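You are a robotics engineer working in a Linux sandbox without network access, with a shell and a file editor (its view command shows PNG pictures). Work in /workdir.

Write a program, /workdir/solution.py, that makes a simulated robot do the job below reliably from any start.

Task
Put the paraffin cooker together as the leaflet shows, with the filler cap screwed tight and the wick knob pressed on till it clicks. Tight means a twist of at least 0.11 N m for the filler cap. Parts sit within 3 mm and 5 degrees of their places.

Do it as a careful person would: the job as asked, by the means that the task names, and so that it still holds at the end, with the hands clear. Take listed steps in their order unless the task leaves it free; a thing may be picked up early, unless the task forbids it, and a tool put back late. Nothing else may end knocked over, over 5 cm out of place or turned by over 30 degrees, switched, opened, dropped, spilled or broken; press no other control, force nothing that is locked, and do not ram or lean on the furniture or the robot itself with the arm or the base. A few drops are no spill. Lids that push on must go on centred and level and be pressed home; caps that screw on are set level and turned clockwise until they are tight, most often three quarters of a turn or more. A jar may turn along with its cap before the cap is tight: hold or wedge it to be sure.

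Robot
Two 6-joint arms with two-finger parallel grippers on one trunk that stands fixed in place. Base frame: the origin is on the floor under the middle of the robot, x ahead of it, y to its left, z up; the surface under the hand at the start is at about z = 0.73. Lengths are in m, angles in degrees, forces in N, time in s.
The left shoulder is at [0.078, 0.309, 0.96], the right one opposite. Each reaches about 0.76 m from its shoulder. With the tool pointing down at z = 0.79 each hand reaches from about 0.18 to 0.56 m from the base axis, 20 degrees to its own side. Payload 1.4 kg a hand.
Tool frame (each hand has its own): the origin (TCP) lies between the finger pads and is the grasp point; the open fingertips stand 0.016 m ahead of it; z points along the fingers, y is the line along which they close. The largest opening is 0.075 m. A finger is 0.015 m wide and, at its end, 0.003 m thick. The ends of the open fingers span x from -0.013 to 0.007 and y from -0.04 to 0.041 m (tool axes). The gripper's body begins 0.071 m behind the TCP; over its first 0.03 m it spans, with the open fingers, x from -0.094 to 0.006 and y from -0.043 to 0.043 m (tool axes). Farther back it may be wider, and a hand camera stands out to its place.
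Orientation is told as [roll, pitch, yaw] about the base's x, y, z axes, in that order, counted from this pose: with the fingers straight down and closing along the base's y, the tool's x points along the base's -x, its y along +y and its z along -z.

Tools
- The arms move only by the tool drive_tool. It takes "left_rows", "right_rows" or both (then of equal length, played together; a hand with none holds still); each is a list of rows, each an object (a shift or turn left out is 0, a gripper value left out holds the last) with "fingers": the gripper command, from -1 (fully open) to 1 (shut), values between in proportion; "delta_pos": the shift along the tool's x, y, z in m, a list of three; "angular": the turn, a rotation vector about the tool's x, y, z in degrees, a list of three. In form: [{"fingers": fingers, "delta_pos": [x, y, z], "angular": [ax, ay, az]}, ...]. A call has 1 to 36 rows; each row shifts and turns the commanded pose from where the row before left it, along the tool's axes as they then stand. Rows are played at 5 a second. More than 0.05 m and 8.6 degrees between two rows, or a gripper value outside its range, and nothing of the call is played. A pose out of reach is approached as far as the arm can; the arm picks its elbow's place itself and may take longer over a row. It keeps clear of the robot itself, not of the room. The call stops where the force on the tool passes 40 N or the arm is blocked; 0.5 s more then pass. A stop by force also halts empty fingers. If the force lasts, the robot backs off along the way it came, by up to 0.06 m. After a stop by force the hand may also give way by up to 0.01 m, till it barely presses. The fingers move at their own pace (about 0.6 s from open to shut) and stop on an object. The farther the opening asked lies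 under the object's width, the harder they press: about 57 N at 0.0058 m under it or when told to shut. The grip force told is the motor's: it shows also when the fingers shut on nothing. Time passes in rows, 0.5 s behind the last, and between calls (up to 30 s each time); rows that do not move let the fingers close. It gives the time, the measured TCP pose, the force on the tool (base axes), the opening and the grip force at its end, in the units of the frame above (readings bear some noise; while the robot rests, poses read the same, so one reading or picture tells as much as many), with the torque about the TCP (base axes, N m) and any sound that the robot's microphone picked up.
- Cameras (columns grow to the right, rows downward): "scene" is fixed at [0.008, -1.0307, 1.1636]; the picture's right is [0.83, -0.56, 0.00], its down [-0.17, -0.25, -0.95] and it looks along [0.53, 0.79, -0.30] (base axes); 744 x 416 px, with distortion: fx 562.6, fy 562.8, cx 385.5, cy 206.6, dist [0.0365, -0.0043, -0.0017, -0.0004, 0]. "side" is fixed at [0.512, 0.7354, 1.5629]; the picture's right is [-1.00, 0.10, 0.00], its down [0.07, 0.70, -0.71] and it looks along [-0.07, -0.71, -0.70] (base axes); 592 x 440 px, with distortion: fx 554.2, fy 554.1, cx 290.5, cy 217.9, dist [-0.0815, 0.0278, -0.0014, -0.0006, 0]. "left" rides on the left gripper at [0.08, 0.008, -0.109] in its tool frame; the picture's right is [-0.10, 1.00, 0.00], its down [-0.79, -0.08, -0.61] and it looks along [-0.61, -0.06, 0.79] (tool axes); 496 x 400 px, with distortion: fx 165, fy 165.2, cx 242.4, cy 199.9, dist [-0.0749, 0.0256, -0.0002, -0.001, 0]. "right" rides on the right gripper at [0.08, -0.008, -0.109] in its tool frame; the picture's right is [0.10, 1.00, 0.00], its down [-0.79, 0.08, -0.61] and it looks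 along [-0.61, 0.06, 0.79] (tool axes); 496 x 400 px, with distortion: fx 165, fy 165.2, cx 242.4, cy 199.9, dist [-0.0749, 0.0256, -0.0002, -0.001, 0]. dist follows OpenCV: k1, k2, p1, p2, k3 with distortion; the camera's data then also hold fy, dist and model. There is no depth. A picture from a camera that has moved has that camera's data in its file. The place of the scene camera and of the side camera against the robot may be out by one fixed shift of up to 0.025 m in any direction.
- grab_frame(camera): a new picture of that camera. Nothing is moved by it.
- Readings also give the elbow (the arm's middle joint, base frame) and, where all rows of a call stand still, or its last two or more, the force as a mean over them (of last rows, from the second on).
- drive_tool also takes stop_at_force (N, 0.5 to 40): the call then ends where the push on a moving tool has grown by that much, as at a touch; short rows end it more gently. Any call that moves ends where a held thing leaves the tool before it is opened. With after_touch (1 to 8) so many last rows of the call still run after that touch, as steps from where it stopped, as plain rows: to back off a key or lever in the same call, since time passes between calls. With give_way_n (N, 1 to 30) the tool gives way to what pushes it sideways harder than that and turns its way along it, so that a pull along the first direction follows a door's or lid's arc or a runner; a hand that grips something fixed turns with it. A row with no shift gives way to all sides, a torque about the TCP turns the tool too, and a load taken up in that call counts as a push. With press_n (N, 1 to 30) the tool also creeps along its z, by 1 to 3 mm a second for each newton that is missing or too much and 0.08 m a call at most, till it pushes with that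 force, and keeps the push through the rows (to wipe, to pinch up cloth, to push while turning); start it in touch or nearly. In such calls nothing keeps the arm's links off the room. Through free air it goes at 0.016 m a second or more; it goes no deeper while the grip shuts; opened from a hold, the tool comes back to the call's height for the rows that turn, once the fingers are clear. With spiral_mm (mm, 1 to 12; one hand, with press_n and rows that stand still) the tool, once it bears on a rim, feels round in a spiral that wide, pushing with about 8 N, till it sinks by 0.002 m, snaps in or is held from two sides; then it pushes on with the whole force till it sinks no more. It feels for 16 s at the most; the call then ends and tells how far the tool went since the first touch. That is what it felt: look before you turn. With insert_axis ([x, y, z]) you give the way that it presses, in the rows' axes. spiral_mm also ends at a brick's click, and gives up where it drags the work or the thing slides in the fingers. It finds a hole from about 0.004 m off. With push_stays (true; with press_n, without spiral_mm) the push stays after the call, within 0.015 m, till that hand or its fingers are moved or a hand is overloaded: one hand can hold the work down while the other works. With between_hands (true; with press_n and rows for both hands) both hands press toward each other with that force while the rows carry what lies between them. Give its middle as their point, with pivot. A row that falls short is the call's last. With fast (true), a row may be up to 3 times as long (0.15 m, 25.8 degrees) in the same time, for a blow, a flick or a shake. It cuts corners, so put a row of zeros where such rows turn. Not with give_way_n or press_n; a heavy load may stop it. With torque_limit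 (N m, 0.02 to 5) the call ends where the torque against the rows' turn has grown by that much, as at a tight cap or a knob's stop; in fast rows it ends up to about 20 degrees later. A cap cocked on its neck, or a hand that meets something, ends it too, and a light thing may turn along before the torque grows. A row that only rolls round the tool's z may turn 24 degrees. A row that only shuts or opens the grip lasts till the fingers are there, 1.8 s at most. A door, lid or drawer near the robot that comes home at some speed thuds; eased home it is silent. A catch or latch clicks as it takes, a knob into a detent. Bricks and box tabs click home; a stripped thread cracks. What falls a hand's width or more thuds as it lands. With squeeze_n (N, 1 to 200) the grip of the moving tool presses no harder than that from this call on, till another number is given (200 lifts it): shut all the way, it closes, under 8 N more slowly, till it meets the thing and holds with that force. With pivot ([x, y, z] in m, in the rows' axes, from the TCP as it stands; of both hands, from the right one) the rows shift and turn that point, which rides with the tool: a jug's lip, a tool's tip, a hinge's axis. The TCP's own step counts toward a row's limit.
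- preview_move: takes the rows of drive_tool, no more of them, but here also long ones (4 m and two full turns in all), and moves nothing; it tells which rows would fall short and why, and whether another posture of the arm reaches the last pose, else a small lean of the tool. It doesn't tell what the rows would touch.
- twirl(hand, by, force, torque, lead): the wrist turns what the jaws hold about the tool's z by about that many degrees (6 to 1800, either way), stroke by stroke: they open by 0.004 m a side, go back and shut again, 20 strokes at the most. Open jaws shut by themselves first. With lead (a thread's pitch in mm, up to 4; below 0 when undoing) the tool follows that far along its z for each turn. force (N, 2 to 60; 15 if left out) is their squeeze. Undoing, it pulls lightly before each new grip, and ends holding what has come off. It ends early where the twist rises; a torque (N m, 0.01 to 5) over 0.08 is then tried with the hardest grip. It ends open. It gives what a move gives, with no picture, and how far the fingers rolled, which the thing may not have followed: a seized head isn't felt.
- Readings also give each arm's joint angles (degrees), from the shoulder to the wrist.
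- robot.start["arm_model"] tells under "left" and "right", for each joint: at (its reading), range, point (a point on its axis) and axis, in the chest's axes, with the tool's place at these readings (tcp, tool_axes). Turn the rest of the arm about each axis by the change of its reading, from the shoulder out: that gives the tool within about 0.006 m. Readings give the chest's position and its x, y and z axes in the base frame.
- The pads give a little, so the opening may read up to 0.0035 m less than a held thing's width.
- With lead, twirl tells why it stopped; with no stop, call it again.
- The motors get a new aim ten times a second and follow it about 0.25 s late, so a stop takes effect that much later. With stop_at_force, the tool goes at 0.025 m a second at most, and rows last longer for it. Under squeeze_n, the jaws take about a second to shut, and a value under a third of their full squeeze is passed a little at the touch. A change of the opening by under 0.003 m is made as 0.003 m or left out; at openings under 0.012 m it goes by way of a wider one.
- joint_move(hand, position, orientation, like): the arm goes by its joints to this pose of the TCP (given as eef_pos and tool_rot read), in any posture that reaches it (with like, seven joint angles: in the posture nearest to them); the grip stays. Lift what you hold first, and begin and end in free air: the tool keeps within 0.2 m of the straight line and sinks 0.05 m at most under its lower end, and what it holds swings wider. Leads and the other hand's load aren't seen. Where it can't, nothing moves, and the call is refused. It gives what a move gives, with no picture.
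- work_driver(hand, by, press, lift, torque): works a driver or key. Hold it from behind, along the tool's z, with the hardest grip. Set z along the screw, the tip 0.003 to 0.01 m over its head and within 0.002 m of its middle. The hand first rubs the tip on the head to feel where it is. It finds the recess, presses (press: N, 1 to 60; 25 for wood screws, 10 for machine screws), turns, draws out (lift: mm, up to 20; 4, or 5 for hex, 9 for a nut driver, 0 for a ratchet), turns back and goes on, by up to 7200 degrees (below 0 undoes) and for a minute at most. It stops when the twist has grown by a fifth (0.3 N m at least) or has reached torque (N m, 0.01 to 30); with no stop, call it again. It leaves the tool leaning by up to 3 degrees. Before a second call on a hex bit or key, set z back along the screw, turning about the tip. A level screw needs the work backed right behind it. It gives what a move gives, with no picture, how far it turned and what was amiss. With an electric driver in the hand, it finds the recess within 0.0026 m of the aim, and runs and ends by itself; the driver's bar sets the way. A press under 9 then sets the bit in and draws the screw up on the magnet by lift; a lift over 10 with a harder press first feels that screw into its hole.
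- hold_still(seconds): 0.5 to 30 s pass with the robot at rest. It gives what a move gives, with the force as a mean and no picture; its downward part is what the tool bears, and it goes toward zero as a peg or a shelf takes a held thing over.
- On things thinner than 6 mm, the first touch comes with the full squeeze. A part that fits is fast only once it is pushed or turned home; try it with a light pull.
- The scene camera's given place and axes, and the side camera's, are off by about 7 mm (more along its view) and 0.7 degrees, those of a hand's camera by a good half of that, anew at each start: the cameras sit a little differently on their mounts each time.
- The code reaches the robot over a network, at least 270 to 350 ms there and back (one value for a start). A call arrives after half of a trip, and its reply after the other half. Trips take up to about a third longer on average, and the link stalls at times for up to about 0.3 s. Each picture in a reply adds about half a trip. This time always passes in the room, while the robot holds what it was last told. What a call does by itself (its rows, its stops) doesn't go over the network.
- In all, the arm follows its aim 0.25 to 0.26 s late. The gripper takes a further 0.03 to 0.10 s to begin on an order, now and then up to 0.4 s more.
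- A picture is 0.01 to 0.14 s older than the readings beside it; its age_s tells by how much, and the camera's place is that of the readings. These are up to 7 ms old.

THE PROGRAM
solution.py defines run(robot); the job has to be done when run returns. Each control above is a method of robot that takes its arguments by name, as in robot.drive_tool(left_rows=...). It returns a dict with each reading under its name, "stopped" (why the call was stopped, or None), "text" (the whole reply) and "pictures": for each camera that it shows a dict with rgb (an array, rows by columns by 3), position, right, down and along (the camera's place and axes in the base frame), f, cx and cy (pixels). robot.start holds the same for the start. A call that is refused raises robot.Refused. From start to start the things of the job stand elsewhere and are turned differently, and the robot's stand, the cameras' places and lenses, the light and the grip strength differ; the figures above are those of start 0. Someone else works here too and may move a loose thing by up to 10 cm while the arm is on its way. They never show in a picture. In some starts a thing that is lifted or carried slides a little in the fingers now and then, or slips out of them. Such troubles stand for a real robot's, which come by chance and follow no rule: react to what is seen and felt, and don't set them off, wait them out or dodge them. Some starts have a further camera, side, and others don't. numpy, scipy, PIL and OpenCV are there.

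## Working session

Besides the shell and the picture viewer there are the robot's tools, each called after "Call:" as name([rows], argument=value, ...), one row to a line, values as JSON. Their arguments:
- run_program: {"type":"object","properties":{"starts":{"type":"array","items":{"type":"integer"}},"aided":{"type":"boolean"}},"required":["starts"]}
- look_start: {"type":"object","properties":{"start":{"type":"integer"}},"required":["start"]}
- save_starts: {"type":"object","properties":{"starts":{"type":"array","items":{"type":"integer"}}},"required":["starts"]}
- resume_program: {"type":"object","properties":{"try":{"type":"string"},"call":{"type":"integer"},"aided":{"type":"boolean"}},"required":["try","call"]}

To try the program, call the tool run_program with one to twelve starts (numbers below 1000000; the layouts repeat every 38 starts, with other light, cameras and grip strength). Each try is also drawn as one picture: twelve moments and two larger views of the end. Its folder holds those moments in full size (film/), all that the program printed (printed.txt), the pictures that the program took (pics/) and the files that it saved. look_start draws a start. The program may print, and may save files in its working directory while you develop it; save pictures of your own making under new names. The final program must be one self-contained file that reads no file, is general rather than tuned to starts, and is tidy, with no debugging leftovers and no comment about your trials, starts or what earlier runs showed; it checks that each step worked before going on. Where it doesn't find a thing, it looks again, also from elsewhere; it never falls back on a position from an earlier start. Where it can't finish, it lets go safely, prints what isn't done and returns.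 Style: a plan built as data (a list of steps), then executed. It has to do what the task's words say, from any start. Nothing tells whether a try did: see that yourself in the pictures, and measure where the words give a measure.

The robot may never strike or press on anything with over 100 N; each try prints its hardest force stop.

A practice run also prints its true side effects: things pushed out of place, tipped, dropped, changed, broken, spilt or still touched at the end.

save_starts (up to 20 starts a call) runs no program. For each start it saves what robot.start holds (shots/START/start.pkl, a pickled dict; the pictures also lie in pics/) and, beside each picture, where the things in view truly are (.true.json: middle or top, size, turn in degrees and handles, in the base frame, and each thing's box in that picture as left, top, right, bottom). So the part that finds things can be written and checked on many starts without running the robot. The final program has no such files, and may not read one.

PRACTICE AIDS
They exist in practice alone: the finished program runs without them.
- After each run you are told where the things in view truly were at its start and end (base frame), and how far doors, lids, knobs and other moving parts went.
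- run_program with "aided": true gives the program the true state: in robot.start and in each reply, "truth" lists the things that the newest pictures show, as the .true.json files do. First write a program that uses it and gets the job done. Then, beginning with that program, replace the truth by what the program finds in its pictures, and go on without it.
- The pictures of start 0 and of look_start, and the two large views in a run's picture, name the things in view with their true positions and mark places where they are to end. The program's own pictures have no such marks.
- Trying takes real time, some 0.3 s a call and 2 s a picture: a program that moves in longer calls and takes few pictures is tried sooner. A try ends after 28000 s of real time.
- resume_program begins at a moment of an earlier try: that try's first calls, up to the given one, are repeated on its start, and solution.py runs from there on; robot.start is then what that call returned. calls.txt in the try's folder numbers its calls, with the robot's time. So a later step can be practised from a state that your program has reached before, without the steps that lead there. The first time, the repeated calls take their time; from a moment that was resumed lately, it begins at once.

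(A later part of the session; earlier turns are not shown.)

```bash
cd /workdir; cp -r src src_022; cat src/geom.py src/shape.py src/view.py src/hand.py src/arm.py
```

```text
"""Assembles a paraffin cooker with two arms, steering by the hand cameras."""
import collections
import contextlib
import itertools

import cv2
import numpy as np
from scipy.spatial import ConvexHull
from scipy.spatial.distance import cdist

# --------------------------------------------------------------------------- geometry

DEG = np.pi / 180
MM = 1e-3
TABLE = 0.73
UP = np.array([0.0, 0.0, 1.0])


def rot_x(a):
    c, s = np.cos(a), np.sin(a)
    return np.array([[1, 0, 0], [0, c, -s], [0, s, c]])


def rot_y(a):
    c, s = np.cos(a), np.sin(a)
    return np.array([[c, 0, s], [0, 1, 0], [-s, 0, c]])


def rot_z(a):
    c, s = np.cos(a), np.sin(a)
    return np.array([[c, -s, 0], [s, c, 0], [0, 0, 1]])


def rot_of(vector):
    return cv2.Rodrigues(np.array(vector, float))[0]


def vector_of(R):
    v = np.array([R[2, 1] - R[1, 2], R[0, 2] - R[2, 0], R[1, 0] - R[0, 1]]) / 2
    s, c = np.linalg.norm(v), (np.trace(R) - 1) / 2
    if s < 1e-6:
        return v if c > 0 else cv2.Rodrigues(np.array(R, float))[0].ravel()
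    return v / s * np.arctan2(s, c)


def frame(p=(0, 0, 0), R=None):
    T = np.eye(4)
    T[:3, 3] = p
    if R is not None:
        T[:3, :3] = R
    return T


def inverse(T):
    return frame(-T[:3, :3].T @ T[:3, 3], T[:3, :3].T)


def apply(T, points):
    return np.asarray(points, float) @ T[:3, :3].T + T[:3, 3]


def nudge(x):
    """The frame for a shift x[:3] and a turn x[3:]."""
    return frame(x[:3], rot_of(x[3:]))


def shifted(T, by):
    return frame(T[:3, 3] + by, T[:3, :3])


def unit(v):
    return v / (np.linalg.norm(v, axis=-1, keepdims=True) + 1e-12)


def wrap(a, period=2 * np.pi):
    return (a + period / 2) % period - period / 2


def heading(T):
    """The compass direction of a frame whose y axis is level."""
    return np.arctan2(-T[0, 1], T[1, 1])


def tilt_of(T):
    return np.arccos(np.clip(T[2, 2], -1, 1))


def on_table(x, y, turn=0.0):
    return frame((x, y, TABLE), rot_z(turn))


def turned(T, by):
    return T @ frame(R=rot_z(by))


# --------------------------------------------------------------------------- shapes

# Colour directions along which a material stands out from what lies behind it.
ANY, GREEN, RED, DARK, LIGHT, BRASS = range(6)
TINTS = np.array([[0, 0, 0], [-1.0, 0.9, 0.1], [0.7, -1.0, 0.0], [-0.58, -0.58, -0.58],
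                  [0.58, 0.58, 0.58], [0.6, 0.3, -1.0]])


class Lathe:
    """A solid of revolution about an upright axis through `at`.

    The profile (r, z in mm) runs from the bottom outward, up and back in. `marks` has a letter
    for each corner: 's' is an edge where it is on the outline, 'c' is one wherever it is seen,
    '.' is none. A capital makes the outline of the face that follows an edge too, as does '|'.
    """

    def __init__(self, profile, marks, tint=ANY, at=(0, 0)):
        self.rz = np.array(profile, float) * MM
        self.marks, self.tint = marks, tint
        self.at = np.array([at[0], at[1], 0.0]) * MM
        step = np.diff(self.rz, axis=0)
        self.normals = unit(np.c_[step[:, 1], -step[:, 0]])

    def edges(self, eye, spacing):
        """Points, tangents, outward directions and tints of the edges for an eye."""
        e, out = eye - self.at, []
        far, bearing = np.hypot(e[0], e[1]), np.arctan2(e[1], e[0])
        last = len(self.normals) - 1
        for i, ((r, z), mark) in enumerate(zip(self.rz, self.marks)):
            n0, n1 = self.normals[i - 1], self.normals[min(i, last)]
            if mark in 'sScC':
                count = int(np.clip(2 * np.pi * r / spacing, 14, 110))
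                a = (np.arange(count) + 0.5) * 2 * np.pi / count
                radial = np.c_[np.cos(a), np.sin(a), 0 * a]
                dr, dz = radial @ e - r, e[2] - z
                outline = (n0[0] * dr + n0[1] * dz > 0) != (n1[0] * dr + n1[1] * dz > 0)
                keep = outline | (mark in 'cC')
                n = unit(n0 + n1)
                out.append(np.c_[self.at + radial * r + UP * z, -np.sin(a), np.cos(a), 0 * a,
                                 radial * n[0] + UP * n[1], outline * self.tint][keep])
            if mark in 'SC|' and i <= last and abs(n1[0]) > 0.2:
                cosine = (r - n1[1] * (e[2] - z) / n1[0]) / max(far, 1e-9)
                if abs(cosine) < 0.98:
                    r1, z1 = self.rz[i + 1]
                    count = int(np.clip(np.hypot(r1 - r, z1 - z) / spacing, 2, 30))
                    t = ((np.arange(count) + 0.5) / count)[:, None]
                    for a in (bearing + np.arccos(cosine), bearing - np.arccos(cosine)):
                        radial = np.array([np.cos(a), np.sin(a), 0])
                        start, run = self.at + radial * r + UP * z, radial * (r1 - r) + UP * (z1 - z)
                        rest = np.r_[unit(run), radial * n1[0] + UP * n1[1], self.tint]
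                        out.append(np.c_[start + t * run, np.tile(rest, (count, 1))])
        return out

    def first_hit(self, start, run):
        """For each ray start + t * run, the least t > 0 at which it meets the solid."""
        p = start - self.at
        (r0, z0), (dr, dz) = self.rz[:-1].T, np.diff(self.rz, axis=0).T
        dz = np.where(np.abs(dz) < 2e-5, 2e-5, dz)
        k0, k1 = dz * r0 + dr * (p[:, 2:] - z0), dr * run[:, 2:]
        a = dz ** 2 * (run[:, :2] ** 2).sum(1)[:, None] - k1 ** 2
        b = dz ** 2 * (p[:, :2] * run[:, :2]).sum(1)[:, None] - k0 * k1
        c = dz ** 2 * (p[:, :2] ** 2).sum(1)[:, None] - k0 ** 2
        best = np.full(len(p), np.inf)
        with np.errstate(invalid='ignore', divide='ignore'):
            root = np.sqrt(b * b - a * c)
            for t in ((-b - root) / a, (-b + root) / a):
                s = (p[:, 2:] + t * run[:, 2:] - z0) / dz
                best = np.minimum(best, np.where((t > 0) & (s >= 0) & (s <= 1), t, np.inf).min(1))
        return best


class Block:
    """A convex solid, given by its corners in mm; `lines` are pairs of corners that show as edges."""

    def __init__(self, corners, lines=(), tint=ANY):
        self.corners = np.array(corners, float) * MM
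        self.planes = np.unique(ConvexHull(self.corners).equations.round(7), axis=0)
        self.lines, self.tint = lines, tint

    def edges(self, eye, spacing):
        out = []
        for i, j in self.lines:
            a, b = self.corners[i], self.corners[j]
            faces = self.planes[np.abs(self.planes @ np.r_[(a + b) / 2, 1]) < 1e-5]
            facing = faces @ np.r_[eye, 1] > 0
            if facing.any() and not facing.all():
                count = int(np.clip(np.linalg.norm(b - a) / spacing, 2, 30))
                t = ((np.arange(count) + 0.5) / count)[:, None]
                rest = np.r_[unit(b - a), unit(faces[:, :3].sum(0)), self.tint]
                out.append(np.c_[a + t * (b - a), np.tile(rest, (count, 1))])
        return out

    def first_hit(self, start, run, grow=0.0):
        height = start @ self.planes[:, :3].T + self.planes[:, 3] - grow
        slope = run @ self.planes[:, :3].T
        t = -height / np.where(np.abs(slope) < 1e-12, 1e-12, slope)
        enter = np.maximum(np.where(slope < 0, t, -np.inf).max(1), 0)
        leave = np.where(slope >= 0, t, np.inf).min(1)
        return np.where(enter < leave, enter, np.inf)


def box(low, high, turn=0.0, tint=ANY, shows=True):
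    corners = np.array([(x, y, z) for x in (low[0], high[0]) for y in (low[1], high[1])
                        for z in (low[2], high[2])], float)
    lines = [(i, i | bit) for i in range(8) for bit in (1, 2, 4) if not i & bit]
    return Block(corners @ rot_z(turn).T, lines if shows else (), tint)


# --------------------------------------------------------------------------- pictures

def sample(image, uv):
    flat = uv.reshape(-1, 2).astype(np.float32)
    count = len(flat)
    flat = np.r_[flat, np.zeros((-count % 512 or 512, 2), np.float32)].reshape(-1, 512, 2)
    values = cv2.remap(image, flat, None, cv2.INTER_LINEAR, borderMode=cv2.BORDER_REPLICATE)
    return values.reshape(-1, image.shape[2])[:count].reshape(uv.shape[:-1] + image.shape[2:])


class Picture:
    """One camera picture with its lens; points are given in the camera's frame."""

    def __init__(self, data):
        self.rgb = np.asarray(data['rgb'], np.float32)
        self.smooth = cv2.GaussianBlur(self.rgb, (0, 0), 0.6)
        self.focal = np.array([data['f'], data.get('fy', data['f'])], float)
        self.centre = np.array([data['cx'], data['cy']], float)
        self.dist = np.array(data.get('dist', [0] * 5), float)
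        u, _, vt = np.linalg.svd(np.array([data['right'], data['down'], data['along']], float).T)
        self.told = frame(data['position'], u @ vt)

    def project(self, X):
        z = np.maximum(X[..., 2], 1e-3)
        x, y = X[..., 0] / z, X[..., 1] / z
        k1, k2, p1, p2, k3 = self.dist
        r = x * x + y * y
        q = np.minimum(r, 4.5)
        k = 1 + q * (k1 + q * (k2 + q * k3))
        return np.stack([x * k + 2 * p1 * x * y + p2 * (r + 2 * x * x),
                         y * k + p1 * (r + 2 * y * y) + 2 * p2 * x * y], -1) * self.focal + self.centre

    def inside(self, uv, margin=4):
        rows, columns = self.rgb.shape[:2]
        return ((uv >= margin) & (uv < [columns - 1 - margin, rows - 1 - margin])).all(-1)

    def sample(self, uv):
        return sample(self.smooth, uv)

    def across(self, X, tangent, outward):
        """Picture places of edge points and the edges' outward normals there."""
        uv = self.project(X)
        t = unit(self.project(X + 1e-4 * tangent) - uv)
        n = np.stack([t[..., 1], -t[..., 0]], -1)
        side = ((self.project(X + 1e-4 * outward) - uv) * n).sum(-1, keepdims=True)
        return uv, np.where(side < 0, -n, n)

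    def contrast(self, uv, normal, tint, offsets):
        """How strong an edge of the right colour is at each offset along the normals."""
        steps = np.r_[offsets[0] - 0.5, offsets, offsets[-1] + 0.5]
        places = uv[:, None] + normal[:, None] * steps[:, None]
        along = 0.8 * np.c_[-normal[:, 1], normal[:, 0]][:, None]
        values = (self.sample(places + along) + self.sample(places - along)) / 2
        return edge_strength(values[:, :-2] - values[:, 2:], tint[:, None])


def edge_strength(step, tint):
    """The part of a colour step (inside less outside) that speaks for an edge of this tint."""
    return np.where(tint == ANY, np.linalg.norm(step, axis=-1), (step * TINTS[tint]).sum(-1) * 1.5)


def hidden(solids, points, eye):
    """Which points the solids hide from the eye; all in the solids' frame."""
    run = eye - points
    out = np.zeros(len(points), bool)
    for solid in solids:
        out |= solid.first_hit(points, run) < 1
    return out


def edge_points(solids, eye, spacing):
    """The edge points of a shape that the shape itself leaves in view."""
    rows = [r for solid in solids for r in solid.edges(eye, spacing)]
    if not rows:
        return np.zeros((0, 10))
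    E = np.concatenate(rows)
    return E[~hidden(solids, E[:, :3] + 0.4 * MM * E[:, 6:9], eye)]


# --------------------------------------------------------------------------- the hand's shape

WIDEST = 0.075
# Cuts through a finger, in mm in the tool frame: z, least x, thickness.
FINGER = np.array([(16, -11, 3), (0, -24, 6), (-20, -37, 11), (-40, -57, 19), (-59, -92, 25), (-71, -92, 25)])
FINGER_FRONT = 7
FINGERTIP = np.array([(FINGER_FRONT, 0, 16), (FINGER[0, 1], 0, 16)]) * MM
PINCH = np.array([-1.0, 0.0, 6.0]) * MM


def hand_blocks(opening):
    """Convex pieces of the gripper in the tool frame, for telling what it hides."""
    blocks = [box((-94, -45, -101), (8, 45, -60), shows=False),
              box((-80, -31, -230), (-13, 31, -101), shows=False)]
    for side in (-1, 1):
        for pair in zip(FINGER, FINGER[1:]):
            blocks.append(Block([(x, side * (opening / MM / 2 + y), z) for z, back, thick in pair
                                 for x in (back, FINGER_FRONT) for y in (0, thick)]))
    return blocks


def hand_balls(opening, camera_side):
    """Balls (x, y, z, radius) that fill the fingers, the gripper's body, the wrist and the camera."""
    balls = []
    for z in (14.5, 11, 7, 2, -4, -11, -19, -28, -38, -50, -62):
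        back, thick = (np.interp(-z, -FINGER[:, 0], FINGER[:, k]) for k in (1, 2))
        r = thick / 2
        for x in np.linspace(back + r, FINGER_FRONT - r, int(np.clip((FINGER_FRONT - back) / thick, 2, 4))):
            balls += [(x, side * (opening / MM / 2 + r), z, r) for side in (-1, 1)]
    balls += [(x, y, z, 15) for x in (-81, -56, -31, -6) for y in (-32, 0, 32) for z in (-74, -89)]
    balls += [(-46, 0, z, 37) for z in (-120, -150, -180, -210)]
    balls += [(x, 0, -122, 10) for x in (10, 30, 50)] + [(87, 8 * camera_side, -118, 17)]
    return np.array(balls, float) * MM


def finger_edges():
    """Points on the outline of the open fingers, as the hand's camera sees it."""
    heights = np.array([16.4, 8, 0, -10, -20, -30, -40])
    inner = np.c_[[-10.5, -18.3, -24.1, -30.2, -36.4, -42.6], np.full(6, 39.1), heights[:6]]
    outer = np.c_[[5.7, 5.7, 6.1, 5.9, 6.7, 6.4, 6.9], [40.8, 42.3, 43.5, 45.2, 48.3, 53.1, 56.5], heights]
    rows = []
    for side in (-1, 1):
        for line, outward in ((inner * [1, side, 1], -side), (outer * [1, side, 1], side)):
            for a, b in zip(line, line[1:]):
                rows += [np.r_[(a + t * (b - a)) * MM, unit(b - a), 0, outward, 0, DARK] for t in (0.25, 0.75)]
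        rows.append(np.r_[np.array([5.7, 40 * side, 16.4]) * MM, 0, 1, 0, 0, 0, 1, DARK])
    return np.array(rows)


# --------------------------------------------------------------------------- the arms

UPPER, FORE, LINK, NOSE, OFFSET, BEND = 0.264, 0.2523, 0.074, 0.1664, 0.044, 13.76 * DEG
DOWN = np.diag([-1.0, 1.0, -1.0])
LOWEST = np.array([-140, -80, 22, -85, -84, -113]) * DEG
HIGHEST = np.array([140, 115, 170, 85, 84, 113]) * DEG
STRETCHED = 28 * DEG  # the elbow's true angle under which the arm gets unsteady
STIFFNESS = np.array([400, 400, 220, 18, 18, 18])  # N m / rad


def attitude(yaw, lean):
    """The tool's axes, fingers closing on a level line and leaning away from the camera."""
    return rot_z(yaw) @ rot_y(-lean) @ DOWN


class Arm:
    """Kinematics of one arm, and its errors as the tracker has estimated them.

    `errors` holds the joints' offsets (6), the base's shift and turn (6), the give of four joints
    under their load (4), the camera's seat (6) and what is left over in the present pose (6).
    """

    SPREAD = np.r_[np.array([1.2, 1.2, 1.2, 2.8, 1.8, 2.3]) * DEG, 0.03, 0.015, 0.006,
                   np.array([0.7, 1.0, 1.2]) * DEG, np.array([0.1, 0.2, 0.5, 0.3]) * DEG,
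                   0.0025, 0.003, 0.006, np.full(3, 0.4 * DEG), np.full(3, 0.0006), np.full(3, 0.2 * DEG)]
    SEAT, REST = slice(16, 22), slice(22, 28)

    def __init__(self, name):
        self.name = name
        self.side = 1 if name == 'left' else -1
        self.base = np.array([0.06, 0.3 * self.side, 0.96])
        self.errors = np.zeros(28)
        self.errors[12:16] = np.array([0.03, 0.12, 0.5, 0.3]) * DEG
        self.slots = self.mount = self.reading = self.seen_at = None
        self.opening = 0.075

    def chain(self, q):
        """The tool's frame and the places of shoulder, elbow and the two wrist joints."""
        A = rot_z(q[0])
        joints = [self.base + 0.02 * A[:, 0]]
        for a, length in ((q[1], UPPER), (q[1] + q[2] - BEND, FORE), (q[1] + q[2] + q[3], LINK)):
            joints.append(joints[-1] + length * (np.sin(a) * A[:, 0] + np.cos(a) * UP))
        R = A @ rot_y(q[1] + q[2] + q[3] - np.pi) @ rot_x(q[4]) @ DOWN @ rot_z(q[5])
        return frame(joints[-1] + NOSE * R[:, 2] + OFFSET * R[:, 0], R), np.array(joints)

    def solve(self, T):
        """Joint angles for a tool frame, and their least room to a limit (below 0: out of reach)."""
        R = T[:3, :3]
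        w = T[:3, 3] - NOSE * R[:, 2] - OFFSET * R[:, 0] - self.base
        bearing = np.arctan2(w[1], w[0])
        local = rot_z(-bearing) @ R
        sway = np.arcsin(np.clip(local[1, 2], -1, 1))
        pitch = np.arctan2(local[0, 2], local[2, 2]) % (2 * np.pi)
        M = (rot_y(pitch - np.pi) @ rot_x(sway) @ DOWN).T @ local
        r, z = np.hypot(w[0], w[1]) - 0.02 - LINK * np.sin(pitch), w[2] - LINK * np.cos(pitch)
        cosine = (r * r + z * z - UPPER ** 2 - FORE ** 2) / (2 * UPPER * FORE)
        fold = np.arccos(np.clip(cosine, -1, 1))
        lift = np.arctan2(r, z) - np.arctan2(FORE * np.sin(fold), UPPER + FORE * np.cos(fold))
        q = np.array([bearing, lift, fold + BEND, pitch - lift - fold - BEND, sway, np.arctan2(M[1, 0], M[0, 0])])
        return q, self.room(q) - max(abs(cosine) - 1, 0) * 10

    @staticmethod
    def room(q):
        """The least angle to a joint's limit; near full stretch the elbow's counts for less."""
        return min(((q - LOWEST) * [1, 1, 0.3, 1, 1, 1]).min(), (HIGHEST - q).min())

    def footing(self, errors):
        return frame(self.base) @ nudge(errors[6:12]) @ frame(-self.base)

    def actual(self, reading, errors=None):
        """Where the tool truly is when it reads so."""
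        e = self.errors if errors is None else errors
        q = self.solve(reading)[0]
        tool, joints = self.chain(q)
        centres = np.r_[(joints[:-1] + joints[1:]) / 2, [joints[3], apply(tool, (-0.04, 0, -0.09))]]
        weights = -9.81 * np.array([1.5, 1.0, 0.45, 0.4, 0.7])[:, None] * UP
        across = rot_z(q[0])[:, 1]
        axes = (across, across, across, rot_z(q[0]) @ rot_y(q[1] + q[2] + q[3] - np.pi)[:, 0])
        load = np.array([np.cross(centres[j:] - joints[j], weights[j:]).sum(0) @ axes[j] for j in range(4)])
        bent = q + e[:6] + np.r_[0, e[12:16] * (load - [8.0, 5.0, 0.4, 0.0]), 0]
        return self.footing(e) @ self.chain(bent)[0] @ inverse(tool) @ reading @ nudge(e[self.REST])

    def reading_for(self, T):
        """What the tool has to read in order to be truly at T."""
        reading = T
        for _ in range(3):
            reading = reading @ inverse(self.actual(reading)) @ T
        return reading

    def posture(self, T):
        """Roughly the joint readings that put the tool truly at T, and their room to the limits."""
        q, room = self.solve(inverse(self.footing(self.errors)) @ T)
        q = q - self.errors[:6]
        if room < -5 * DEG:
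            return q, room
        stretch = self.solve(T)[0][2] - STRETCHED if q[2] < 75 * DEG else np.inf
        return q, min(self.room(q), room + 5 * DEG, 0.3 * stretch)

    def balls(self, q, load):
        """Balls that fill the forearm, the wrist's motor and `load` (in the tool frame) at these joint readings."""
        q = q + self.errors[:6]
        tool, joints = self.chain(q)
        motor = joints[3] + rot_z(q[0]) @ rot_y(q[1] + q[2] + q[3]) @ (-0.06, 0, 0)
        links = [joints[1], (joints[1] + joints[2]) / 2, joints[2], joints[3], motor]
        places = apply(self.footing(self.errors), np.r_[apply(tool, load[:, :3]), links])
        return np.c_[places, np.r_[load[:, 3], np.full(len(links), 0.045)]]

    @property
    def tool(self):
        return self.actual(self.reading)

    @property
    def eye(self):
        """The camera's frame in the tool's."""
        return self.mount @ nudge(self.errors[self.SEAT])
```

```bash
cd /workdir; cat src/track.py; cat ed.py; cd src; awk 'length>120{print FILENAME":"FNR": "length}' geom.py shape.py view.py hand.py parts.py arm.py track.py motion.py find.py scene.py work.py job.py
```

```text
# --------------------------------------------------------------------------- tracking

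def adjoint(T):
    R, (x, y, z) = T[:3, :3], T[:3, 3]
    return np.block([[R, np.array([[0, -z, y], [z, 0, -x], [-y, x, 0]]) @ R], [np.zeros((3, 3)), R]])


def twist(T):
    return np.r_[T[:3, 3], vector_of(T[:3, :3])]


def spread_of(sideways, upward, tilt, turn):
    """Standard deviations of a pose, from mm and degrees."""
    return np.array([sideways * MM, sideways * MM, upward * MM, tilt * DEG, tilt * DEG, turn * DEG])


class Thing:
    """A rigid thing; its pose is told in its parent: an arm's tool, another thing, or the base."""

    def __init__(self, name, kind):
        self.name, self.kind = name, kind
        self.parent = self.pose = self.slots = None
        self.lost, self.fell = True, False

    def lose(self, fell=False):
        """From now on the pose only tells where the thing was last."""
        self.parent, self.pose, self.lost = None, self.world, True
        self.fell |= fell

    @property
    def world(self):
        if self.parent is None:
            return self.pose
        return (self.parent.tool if isinstance(self.parent, Arm) else self.parent.world) @ self.pose

    @property
    def place(self):
        return self.world[:3, 3]

    @property
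    def lies(self):
        return tilt_of(self.world) > 30 * DEG

    @property
    def tilts(self):
        """The tilts that it may have; only a fall turns it right over."""
        return [tilt for tilt in self.kind.falls.tilts if self.fell or tilt < 170 * DEG]

    def doubt(self, spread, about):
        """The covariance in the thing's frame for a spread in level axes through one of its points."""
        A = adjoint(frame(about, self.world[:3, :3].T))
        return A @ np.diag(spread ** 2) @ A.T


class Shot:
    """A hand camera's picture with the readings that go with it."""

    def __init__(self, arm, data):
        self.arm, self.picture = arm, Picture(data)
        if arm.mount is None:
            arm.mount = inverse(arm.reading) @ self.picture.told
        self.reading = arm.reading = self.picture.told @ inverse(arm.mount)
        self.blocks = hand_blocks(arm.opening)

    @property
    def camera(self):
        return self.arm.actual(self.reading) @ self.arm.eye

    def blocked(self, X, grow=0.003):
        """Which points (camera frame) are out of the picture or behind the gripper."""
        out = ~self.picture.inside(self.picture.project(X), 5) | (X[:, 2] < 0.42 * np.linalg.norm(X, axis=1))
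        eye = self.arm.eye
        points = apply(eye, X)
        near = np.flatnonzero(~out & (points[:, 0] - eye[0, 3] < -0.45 * (points[:, 2] - eye[2, 3])))
        for block in self.blocks if len(near) else ():
            out[near] |= block.first_hit(points[near], eye[:3, 3] - points[near], grow) < 1
        return out


class Fit:
    """How a shape's edges sit in one picture: a correction to its pose, and how well they agree."""

    def __init__(self, shift, information=None, pull=None, quality=0.0, count=0):
        self.shift, self.information, self.pull = shift, information, pull
        self.quality, self.count = quality, count


def edge_offsets(picture, uv, normal, tint, width):
    """How far along its normal each edge point finds its edge, and how surely."""
    reach = max(2, round(2.5 * width))
    offsets = np.arange(-reach, reach + 0.01, 0.5)
    strength = picture.contrast(uv, normal, tint, offsets)
    a, b, c = strength[:, :-2], strength[:, 1:-1], strength[:, 2:]
    peak = np.where((b > a) & (b >= c) & (b > 5), b, 0)
    place = offsets[1:-1] + np.clip(0.25 * (a - c) / np.minimum(a - 2 * b + c, -1e-6), -0.3, 0.3)
    weight = peak / (peak + 15) * np.exp(-place ** 2 / (2 * width ** 2)) * peak / (peak.max(1, keepdims=True) + 1e-6)
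    total = weight.sum(1)
    return (weight * place).sum(1) / (total + 1e-9), total / (total + 0.25)


def fit_edges(picture, pose, points_for, prior, middle):
    """Moves a pose (camera frame) onto the picture's edges, as far as its covariance allows."""
    def in_picture(E, T):
        X = apply(T, E[:, :3])
        uv, normal = picture.across(X, E[:, 3:6] @ T[:3, :3].T, E[:, 6:9] @ T[:3, :3].T)
        return X, uv, normal

    def motion(P, T):
        ways = np.concatenate([np.tile(np.eye(3), (len(P), 1, 1)), np.cross(np.eye(3)[None], P[:, None])], 1)
        X = apply(T, P)
        return (picture.project(X[:, None] + 1e-5 * ways @ T[:3, :3].T) - picture.project(X)[:, None]) / 1e-5

    shift = np.zeros(6)
    E = points_for(pose)
    if len(E) < 10:
        return Fit(shift, count=len(E))
    G = motion(np.array([middle]), pose)[0].T
    wander = G @ prior @ G.T
    sigma = np.sqrt(np.linalg.eigvalsh(wander)[1])
    left = prior
    if sigma > 0.9:
        steps = np.arange(-1, 1.01, 1 / np.clip(np.ceil(3.5 * sigma), 4, 24)) * min(3.5 * sigma, 36)
        moves = np.stack(np.meshgrid(steps, steps), -1).reshape(-1, 2)
        some = E[::len(E) // 120 + 1]
        _, uv, normal = in_picture(some, pose)
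        at = uv + moves[:, None]
        strength = edge_strength(picture.sample(at - 1.3 * normal) - picture.sample(at + 1.3 * normal),
                                 some[None, :, 9].astype(int))
        cost = (moves @ np.linalg.inv(wander + np.eye(2)) * moves).sum(1)
        gain = prior @ G.T @ np.linalg.inv(wander + 0.05 * np.eye(2))
        shift = gain @ moves[np.argmax((strength / (np.abs(strength) + 25)).mean(1) - 0.006 * cost)]
        left = prior - gain @ G @ prior
    ways = motion(E[:, :3], pose)
    width = np.clip(np.sqrt(np.einsum('nik,ij,njk->n', ways, left, ways).mean()), 1.3, 4.0)
    stiffness = np.linalg.inv(prior)
    widths = np.r_[np.geomspace(width, 0.8, int(4 + 2 * width)), 0.8, 0.8]
    for i, width in enumerate(widths):
        T = pose @ nudge(shift)
        if i % 4 == 0:
            E = points_for(T)
            if len(E) < 10:
                return Fit(shift, count=len(E))
        _, uv, normal = in_picture(E, T)
        offset, weight = edge_offsets(picture, uv, normal, E[:, 9].astype(int), width)
        # Blur swells or shrinks an outline as a whole, so that is fitted along with the pose.
        J = np.c_[(motion(E[:, :3], T) * normal[:, None]).sum(-1), np.ones(len(E))]
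        H, g = J.T @ (J * weight[:, None]), J.T @ (weight * offset)
        swell = H[6, 6] + 1 / 0.3 ** 2
        information = H[:6, :6] - np.outer(H[:6, 6], H[:6, 6]) / swell
        pull = g[:6] - H[:6, 6] * g[6] / swell + information @ shift
        shift = np.linalg.solve(information + stiffness, pull)
    return Fit(shift, information, pull, weight.mean(), len(E))


class Tracker:
    """A Kalman filter over the arms' errors and the poses of the things."""

    def __init__(self, arms, things):
        self.arms, self.things = arms, things
        used = 0
        for item in [*arms, *things]:
            size = 28 if isinstance(item, Arm) else 6
            item.slots = slice(used, used + size)
            used += size
        self.cov = np.zeros((used, used))
        for arm in arms:
            self.cov[arm.slots, arm.slots] = np.diag(Arm.SPREAD ** 2)
            # Straight ahead of the shoulder the errors of the joints and of the base cancel in position.
            for row in self.sensitivity(arm, frame(arm.base + (0.35, 0, -0.06), DOWN))[:3]:
                self.constrain(row, 0, 0.002)

    def state(self):
        return (self.cov.copy(), [arm.errors.copy() for arm in self.arms],
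                [(thing.parent, thing.pose, thing.lost) for thing in self.things])

    def restore(self, state):
        self.cov = state[0].copy()
        for arm, errors in zip(self.arms, state[1]):
            arm.errors = errors.copy()
        for thing, known in zip(self.things, state[2]):
            thing.parent, thing.pose, thing.lost = known

    def put(self, thing, parent, pose, spread):
        thing.parent, thing.pose, thing.lost = parent, pose, False
        self.cov[thing.slots, :] = self.cov[:, thing.slots] = 0
        self.loosen(thing, spread)

    def loosen(self, thing, spread, about=(0, 0, 0)):
        self.cov[thing.slots, thing.slots] += thing.doubt(spread, about)

    def loosen_along(self, thing, shift):
        self.cov[thing.slots, thing.slots][:3, :3] += np.outer(shift, shift)

    def turn(self, thing, by):
        """Turns a thing's frame about its axis, keeping what is known about where it stands."""
        thing.pose, A = turned(thing.pose, by), np.eye(len(self.cov))
        A[thing.slots, thing.slots] = adjoint(frame(R=rot_z(-by)))
        self.cov = A @ self.cov @ A.T

    def known(self):
        return [thing for thing in self.things if not thing.lost]

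    def arrive(self, arm, reading):
        """Forgets the arm's leftover error, the more the farther it has moved."""
        if arm.seen_at is not None:
            moved = twist(inverse(arm.seen_at) @ reading)
            keep = np.exp(-np.linalg.norm(moved[:3]) / 0.12 - np.linalg.norm(moved[3:]) / 0.4) * 0.97
            rest = slice(arm.slots.stop - 6, arm.slots.stop)
            arm.errors[Arm.REST] *= keep
            self.cov[rest, :] *= keep
            self.cov[:, rest] *= keep
            self.cov[rest, rest] += np.diag(Arm.SPREAD[Arm.REST] ** 2) * (1 - keep ** 2)
        arm.seen_at = reading

    def sensitivity(self, item, reading=None):
        """How the state moves a tool or a thing, in its own frame."""
        J = np.zeros((6, len(self.cov)))
        if isinstance(item, Arm):
            reading = item.reading if reading is None else reading
            back = inverse(item.actual(reading))
            for k in range(16):
                errors = item.errors.copy()
                errors[k] += 1e-5
                J[:, item.slots.start + k] = twist(back @ item.actual(reading, errors)) / 1e-5
            J[:, item.slots.stop - 6:item.slots.stop] = np.eye(6)
            return J
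        if item.parent is not None:
            J += adjoint(inverse(item.pose)) @ self.sensitivity(item.parent)
        J[:, item.slots] += np.eye(6)
        return J

    def correct(self, J, information, pull):
        """Takes in a measurement of J @ state, given by its information and information * value."""
        PJ = self.cov @ J.T
        gain = PJ @ np.linalg.inv(np.eye(len(J)) + information @ J @ PJ)
        step = gain @ pull
        self.cov = self.cov - gain @ information @ PJ.T
        self.cov = (self.cov + self.cov.T) / 2
        for arm in self.arms:
            arm.errors = arm.errors + step[arm.slots]
        for thing in self.known():
            thing.pose = thing.pose @ nudge(step[thing.slots])

    def reparent(self, thing, parent):
        """Leaves a thing where it is but lets it go with another parent from now on."""
        world, J = thing.world, self.sensitivity(thing)
        thing.parent, thing.pose = parent, np.eye(4)
        thing.pose = inverse(thing.world) @ world
        if parent is not None:
            J -= adjoint(inverse(thing.pose)) @ self.sensitivity(parent)
        A = np.eye(len(self.cov))
        A[thing.slots] = J
        self.cov = A @ self.cov @ A.T

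    def covered(self, camera, X, but):
        """Which points (camera frame) lie behind other things."""
        out = np.zeros(len(X), bool)
        for other in self.known():
            if other is not but:
                T = inverse(other.world) @ camera
                points, eye = apply(T, X), T[:3, 3]
                run = eye - points
                t = np.clip(((other.kind.middle - points) * run).sum(1) / (run * run).sum(1), 0, 1)
                near = np.linalg.norm(points + t[:, None] * run - other.kind.middle, axis=1) < other.kind.size
                if near.any():
                    out[near] |= hidden(other.kind.solids, points[near] + 0.003 * run[near], eye)
        return out

    def points_in_view(self, shot, thing, pose, camera):
        eye = inverse(pose)[:3, 3]
        E = edge_points(thing.kind.solids, eye, 2.5 * np.linalg.norm(eye - thing.kind.middle) / shot.picture.focal[0])
        E = E[~shot.blocked(apply(pose, E[:, :3]), 0.001 if thing.parent is shot.arm else 0.003)]
        return E[~self.covered(camera, apply(pose, E[:, :3] + 0.4 * MM * E[:, 6:9]), thing)]

    def measure(self, shot, thing, slack=None):
        """Fits a thing to a picture without changing the state."""
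        arm, camera = shot.arm, shot.camera
        pose = inverse(camera) @ thing.world
        seen = adjoint(inverse(arm.eye)) @ self.sensitivity(arm, shot.reading)
        seen[:, arm.slots.start + 16:arm.slots.start + 22] += np.eye(6)
        J = self.sensitivity(thing) - adjoint(inverse(pose)) @ seen
        floor = thing.doubt(spread_of(0.12, 0.2, 0.15, 0.15), thing.kind.middle)
        prior = J @ self.cov @ J.T + floor + (0 if slack is None else thing.doubt(slack, thing.kind.middle))
        fit = fit_edges(shot.picture, pose, lambda T: self.points_in_view(shot, thing, T, camera),
                        prior, thing.kind.middle)
        fit.J, fit.floor = J, floor
        fit.surprise = np.sqrt(fit.shift @ np.linalg.solve(prior, fit.shift))
        return fit

    def accept(self, fit):
        blunt = np.linalg.inv(np.eye(6) + fit.information @ fit.floor)
        self.correct(fit.J, blunt @ fit.information, blunt @ fit.pull)

    def constrain(self, row, change, spread):
        """Takes in that `row` @ state has to change by this much."""
        self.correct(row[None], np.array([[spread ** -2]]), np.array([change / spread ** 2]))

    def seat_camera(self, shot):
        """Learns how the camera sits on the hand from the outline of the open fingers."""
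        arm, E = shot.arm, finger_edges()
        J = np.zeros((6, len(self.cov)))
        J[:, arm.slots.start + 16:arm.slots.start + 22] = -adjoint(arm.eye)
        floor = np.diag(spread_of(0.5, 0.7, 0.3, 0.3) ** 2)
        fit = fit_edges(shot.picture, inverse(arm.eye), lambda T: E, J @ self.cov @ J.T + floor, np.zeros(3))
        fit.J, fit.floor = J, floor
        if fit.quality > 0.5:
            self.accept(fit)
        return fit.quality > 0.5


def sub(f,a,b):
    p=f'/workdir/src/{f}.py';s=open(p).read(); assert s.count(a)==1,(f,s.count(a),a); open(p,'w').write(s.replace(a,b))
def between_(f,a,b,new):
    p=f'/workdir/src/{f}.py';s=open(p).read(); i=s.index(a); j=s.index(b,i) if b else len(s); open(p,'w').write(s[:i]+new+s[j:])
parts.py:65: 125
parts.py:166: 121
parts.py:168: 121
motion.py:91: 121
find.py:22: 121
find.py:78: 122
scene.py:85: 123
scene.py:241: 124
scene.py:242: 121
scene.py:259: 129
scene.py:280: 121
work.py:81: 124
work.py:126: 121
work.py:262: 122
work.py:277: 121
work.py:334: 123
work.py:393: 121
work.py:438: 122
work.py:487: 123
job.py:163: 122
job.py:203: 123
```

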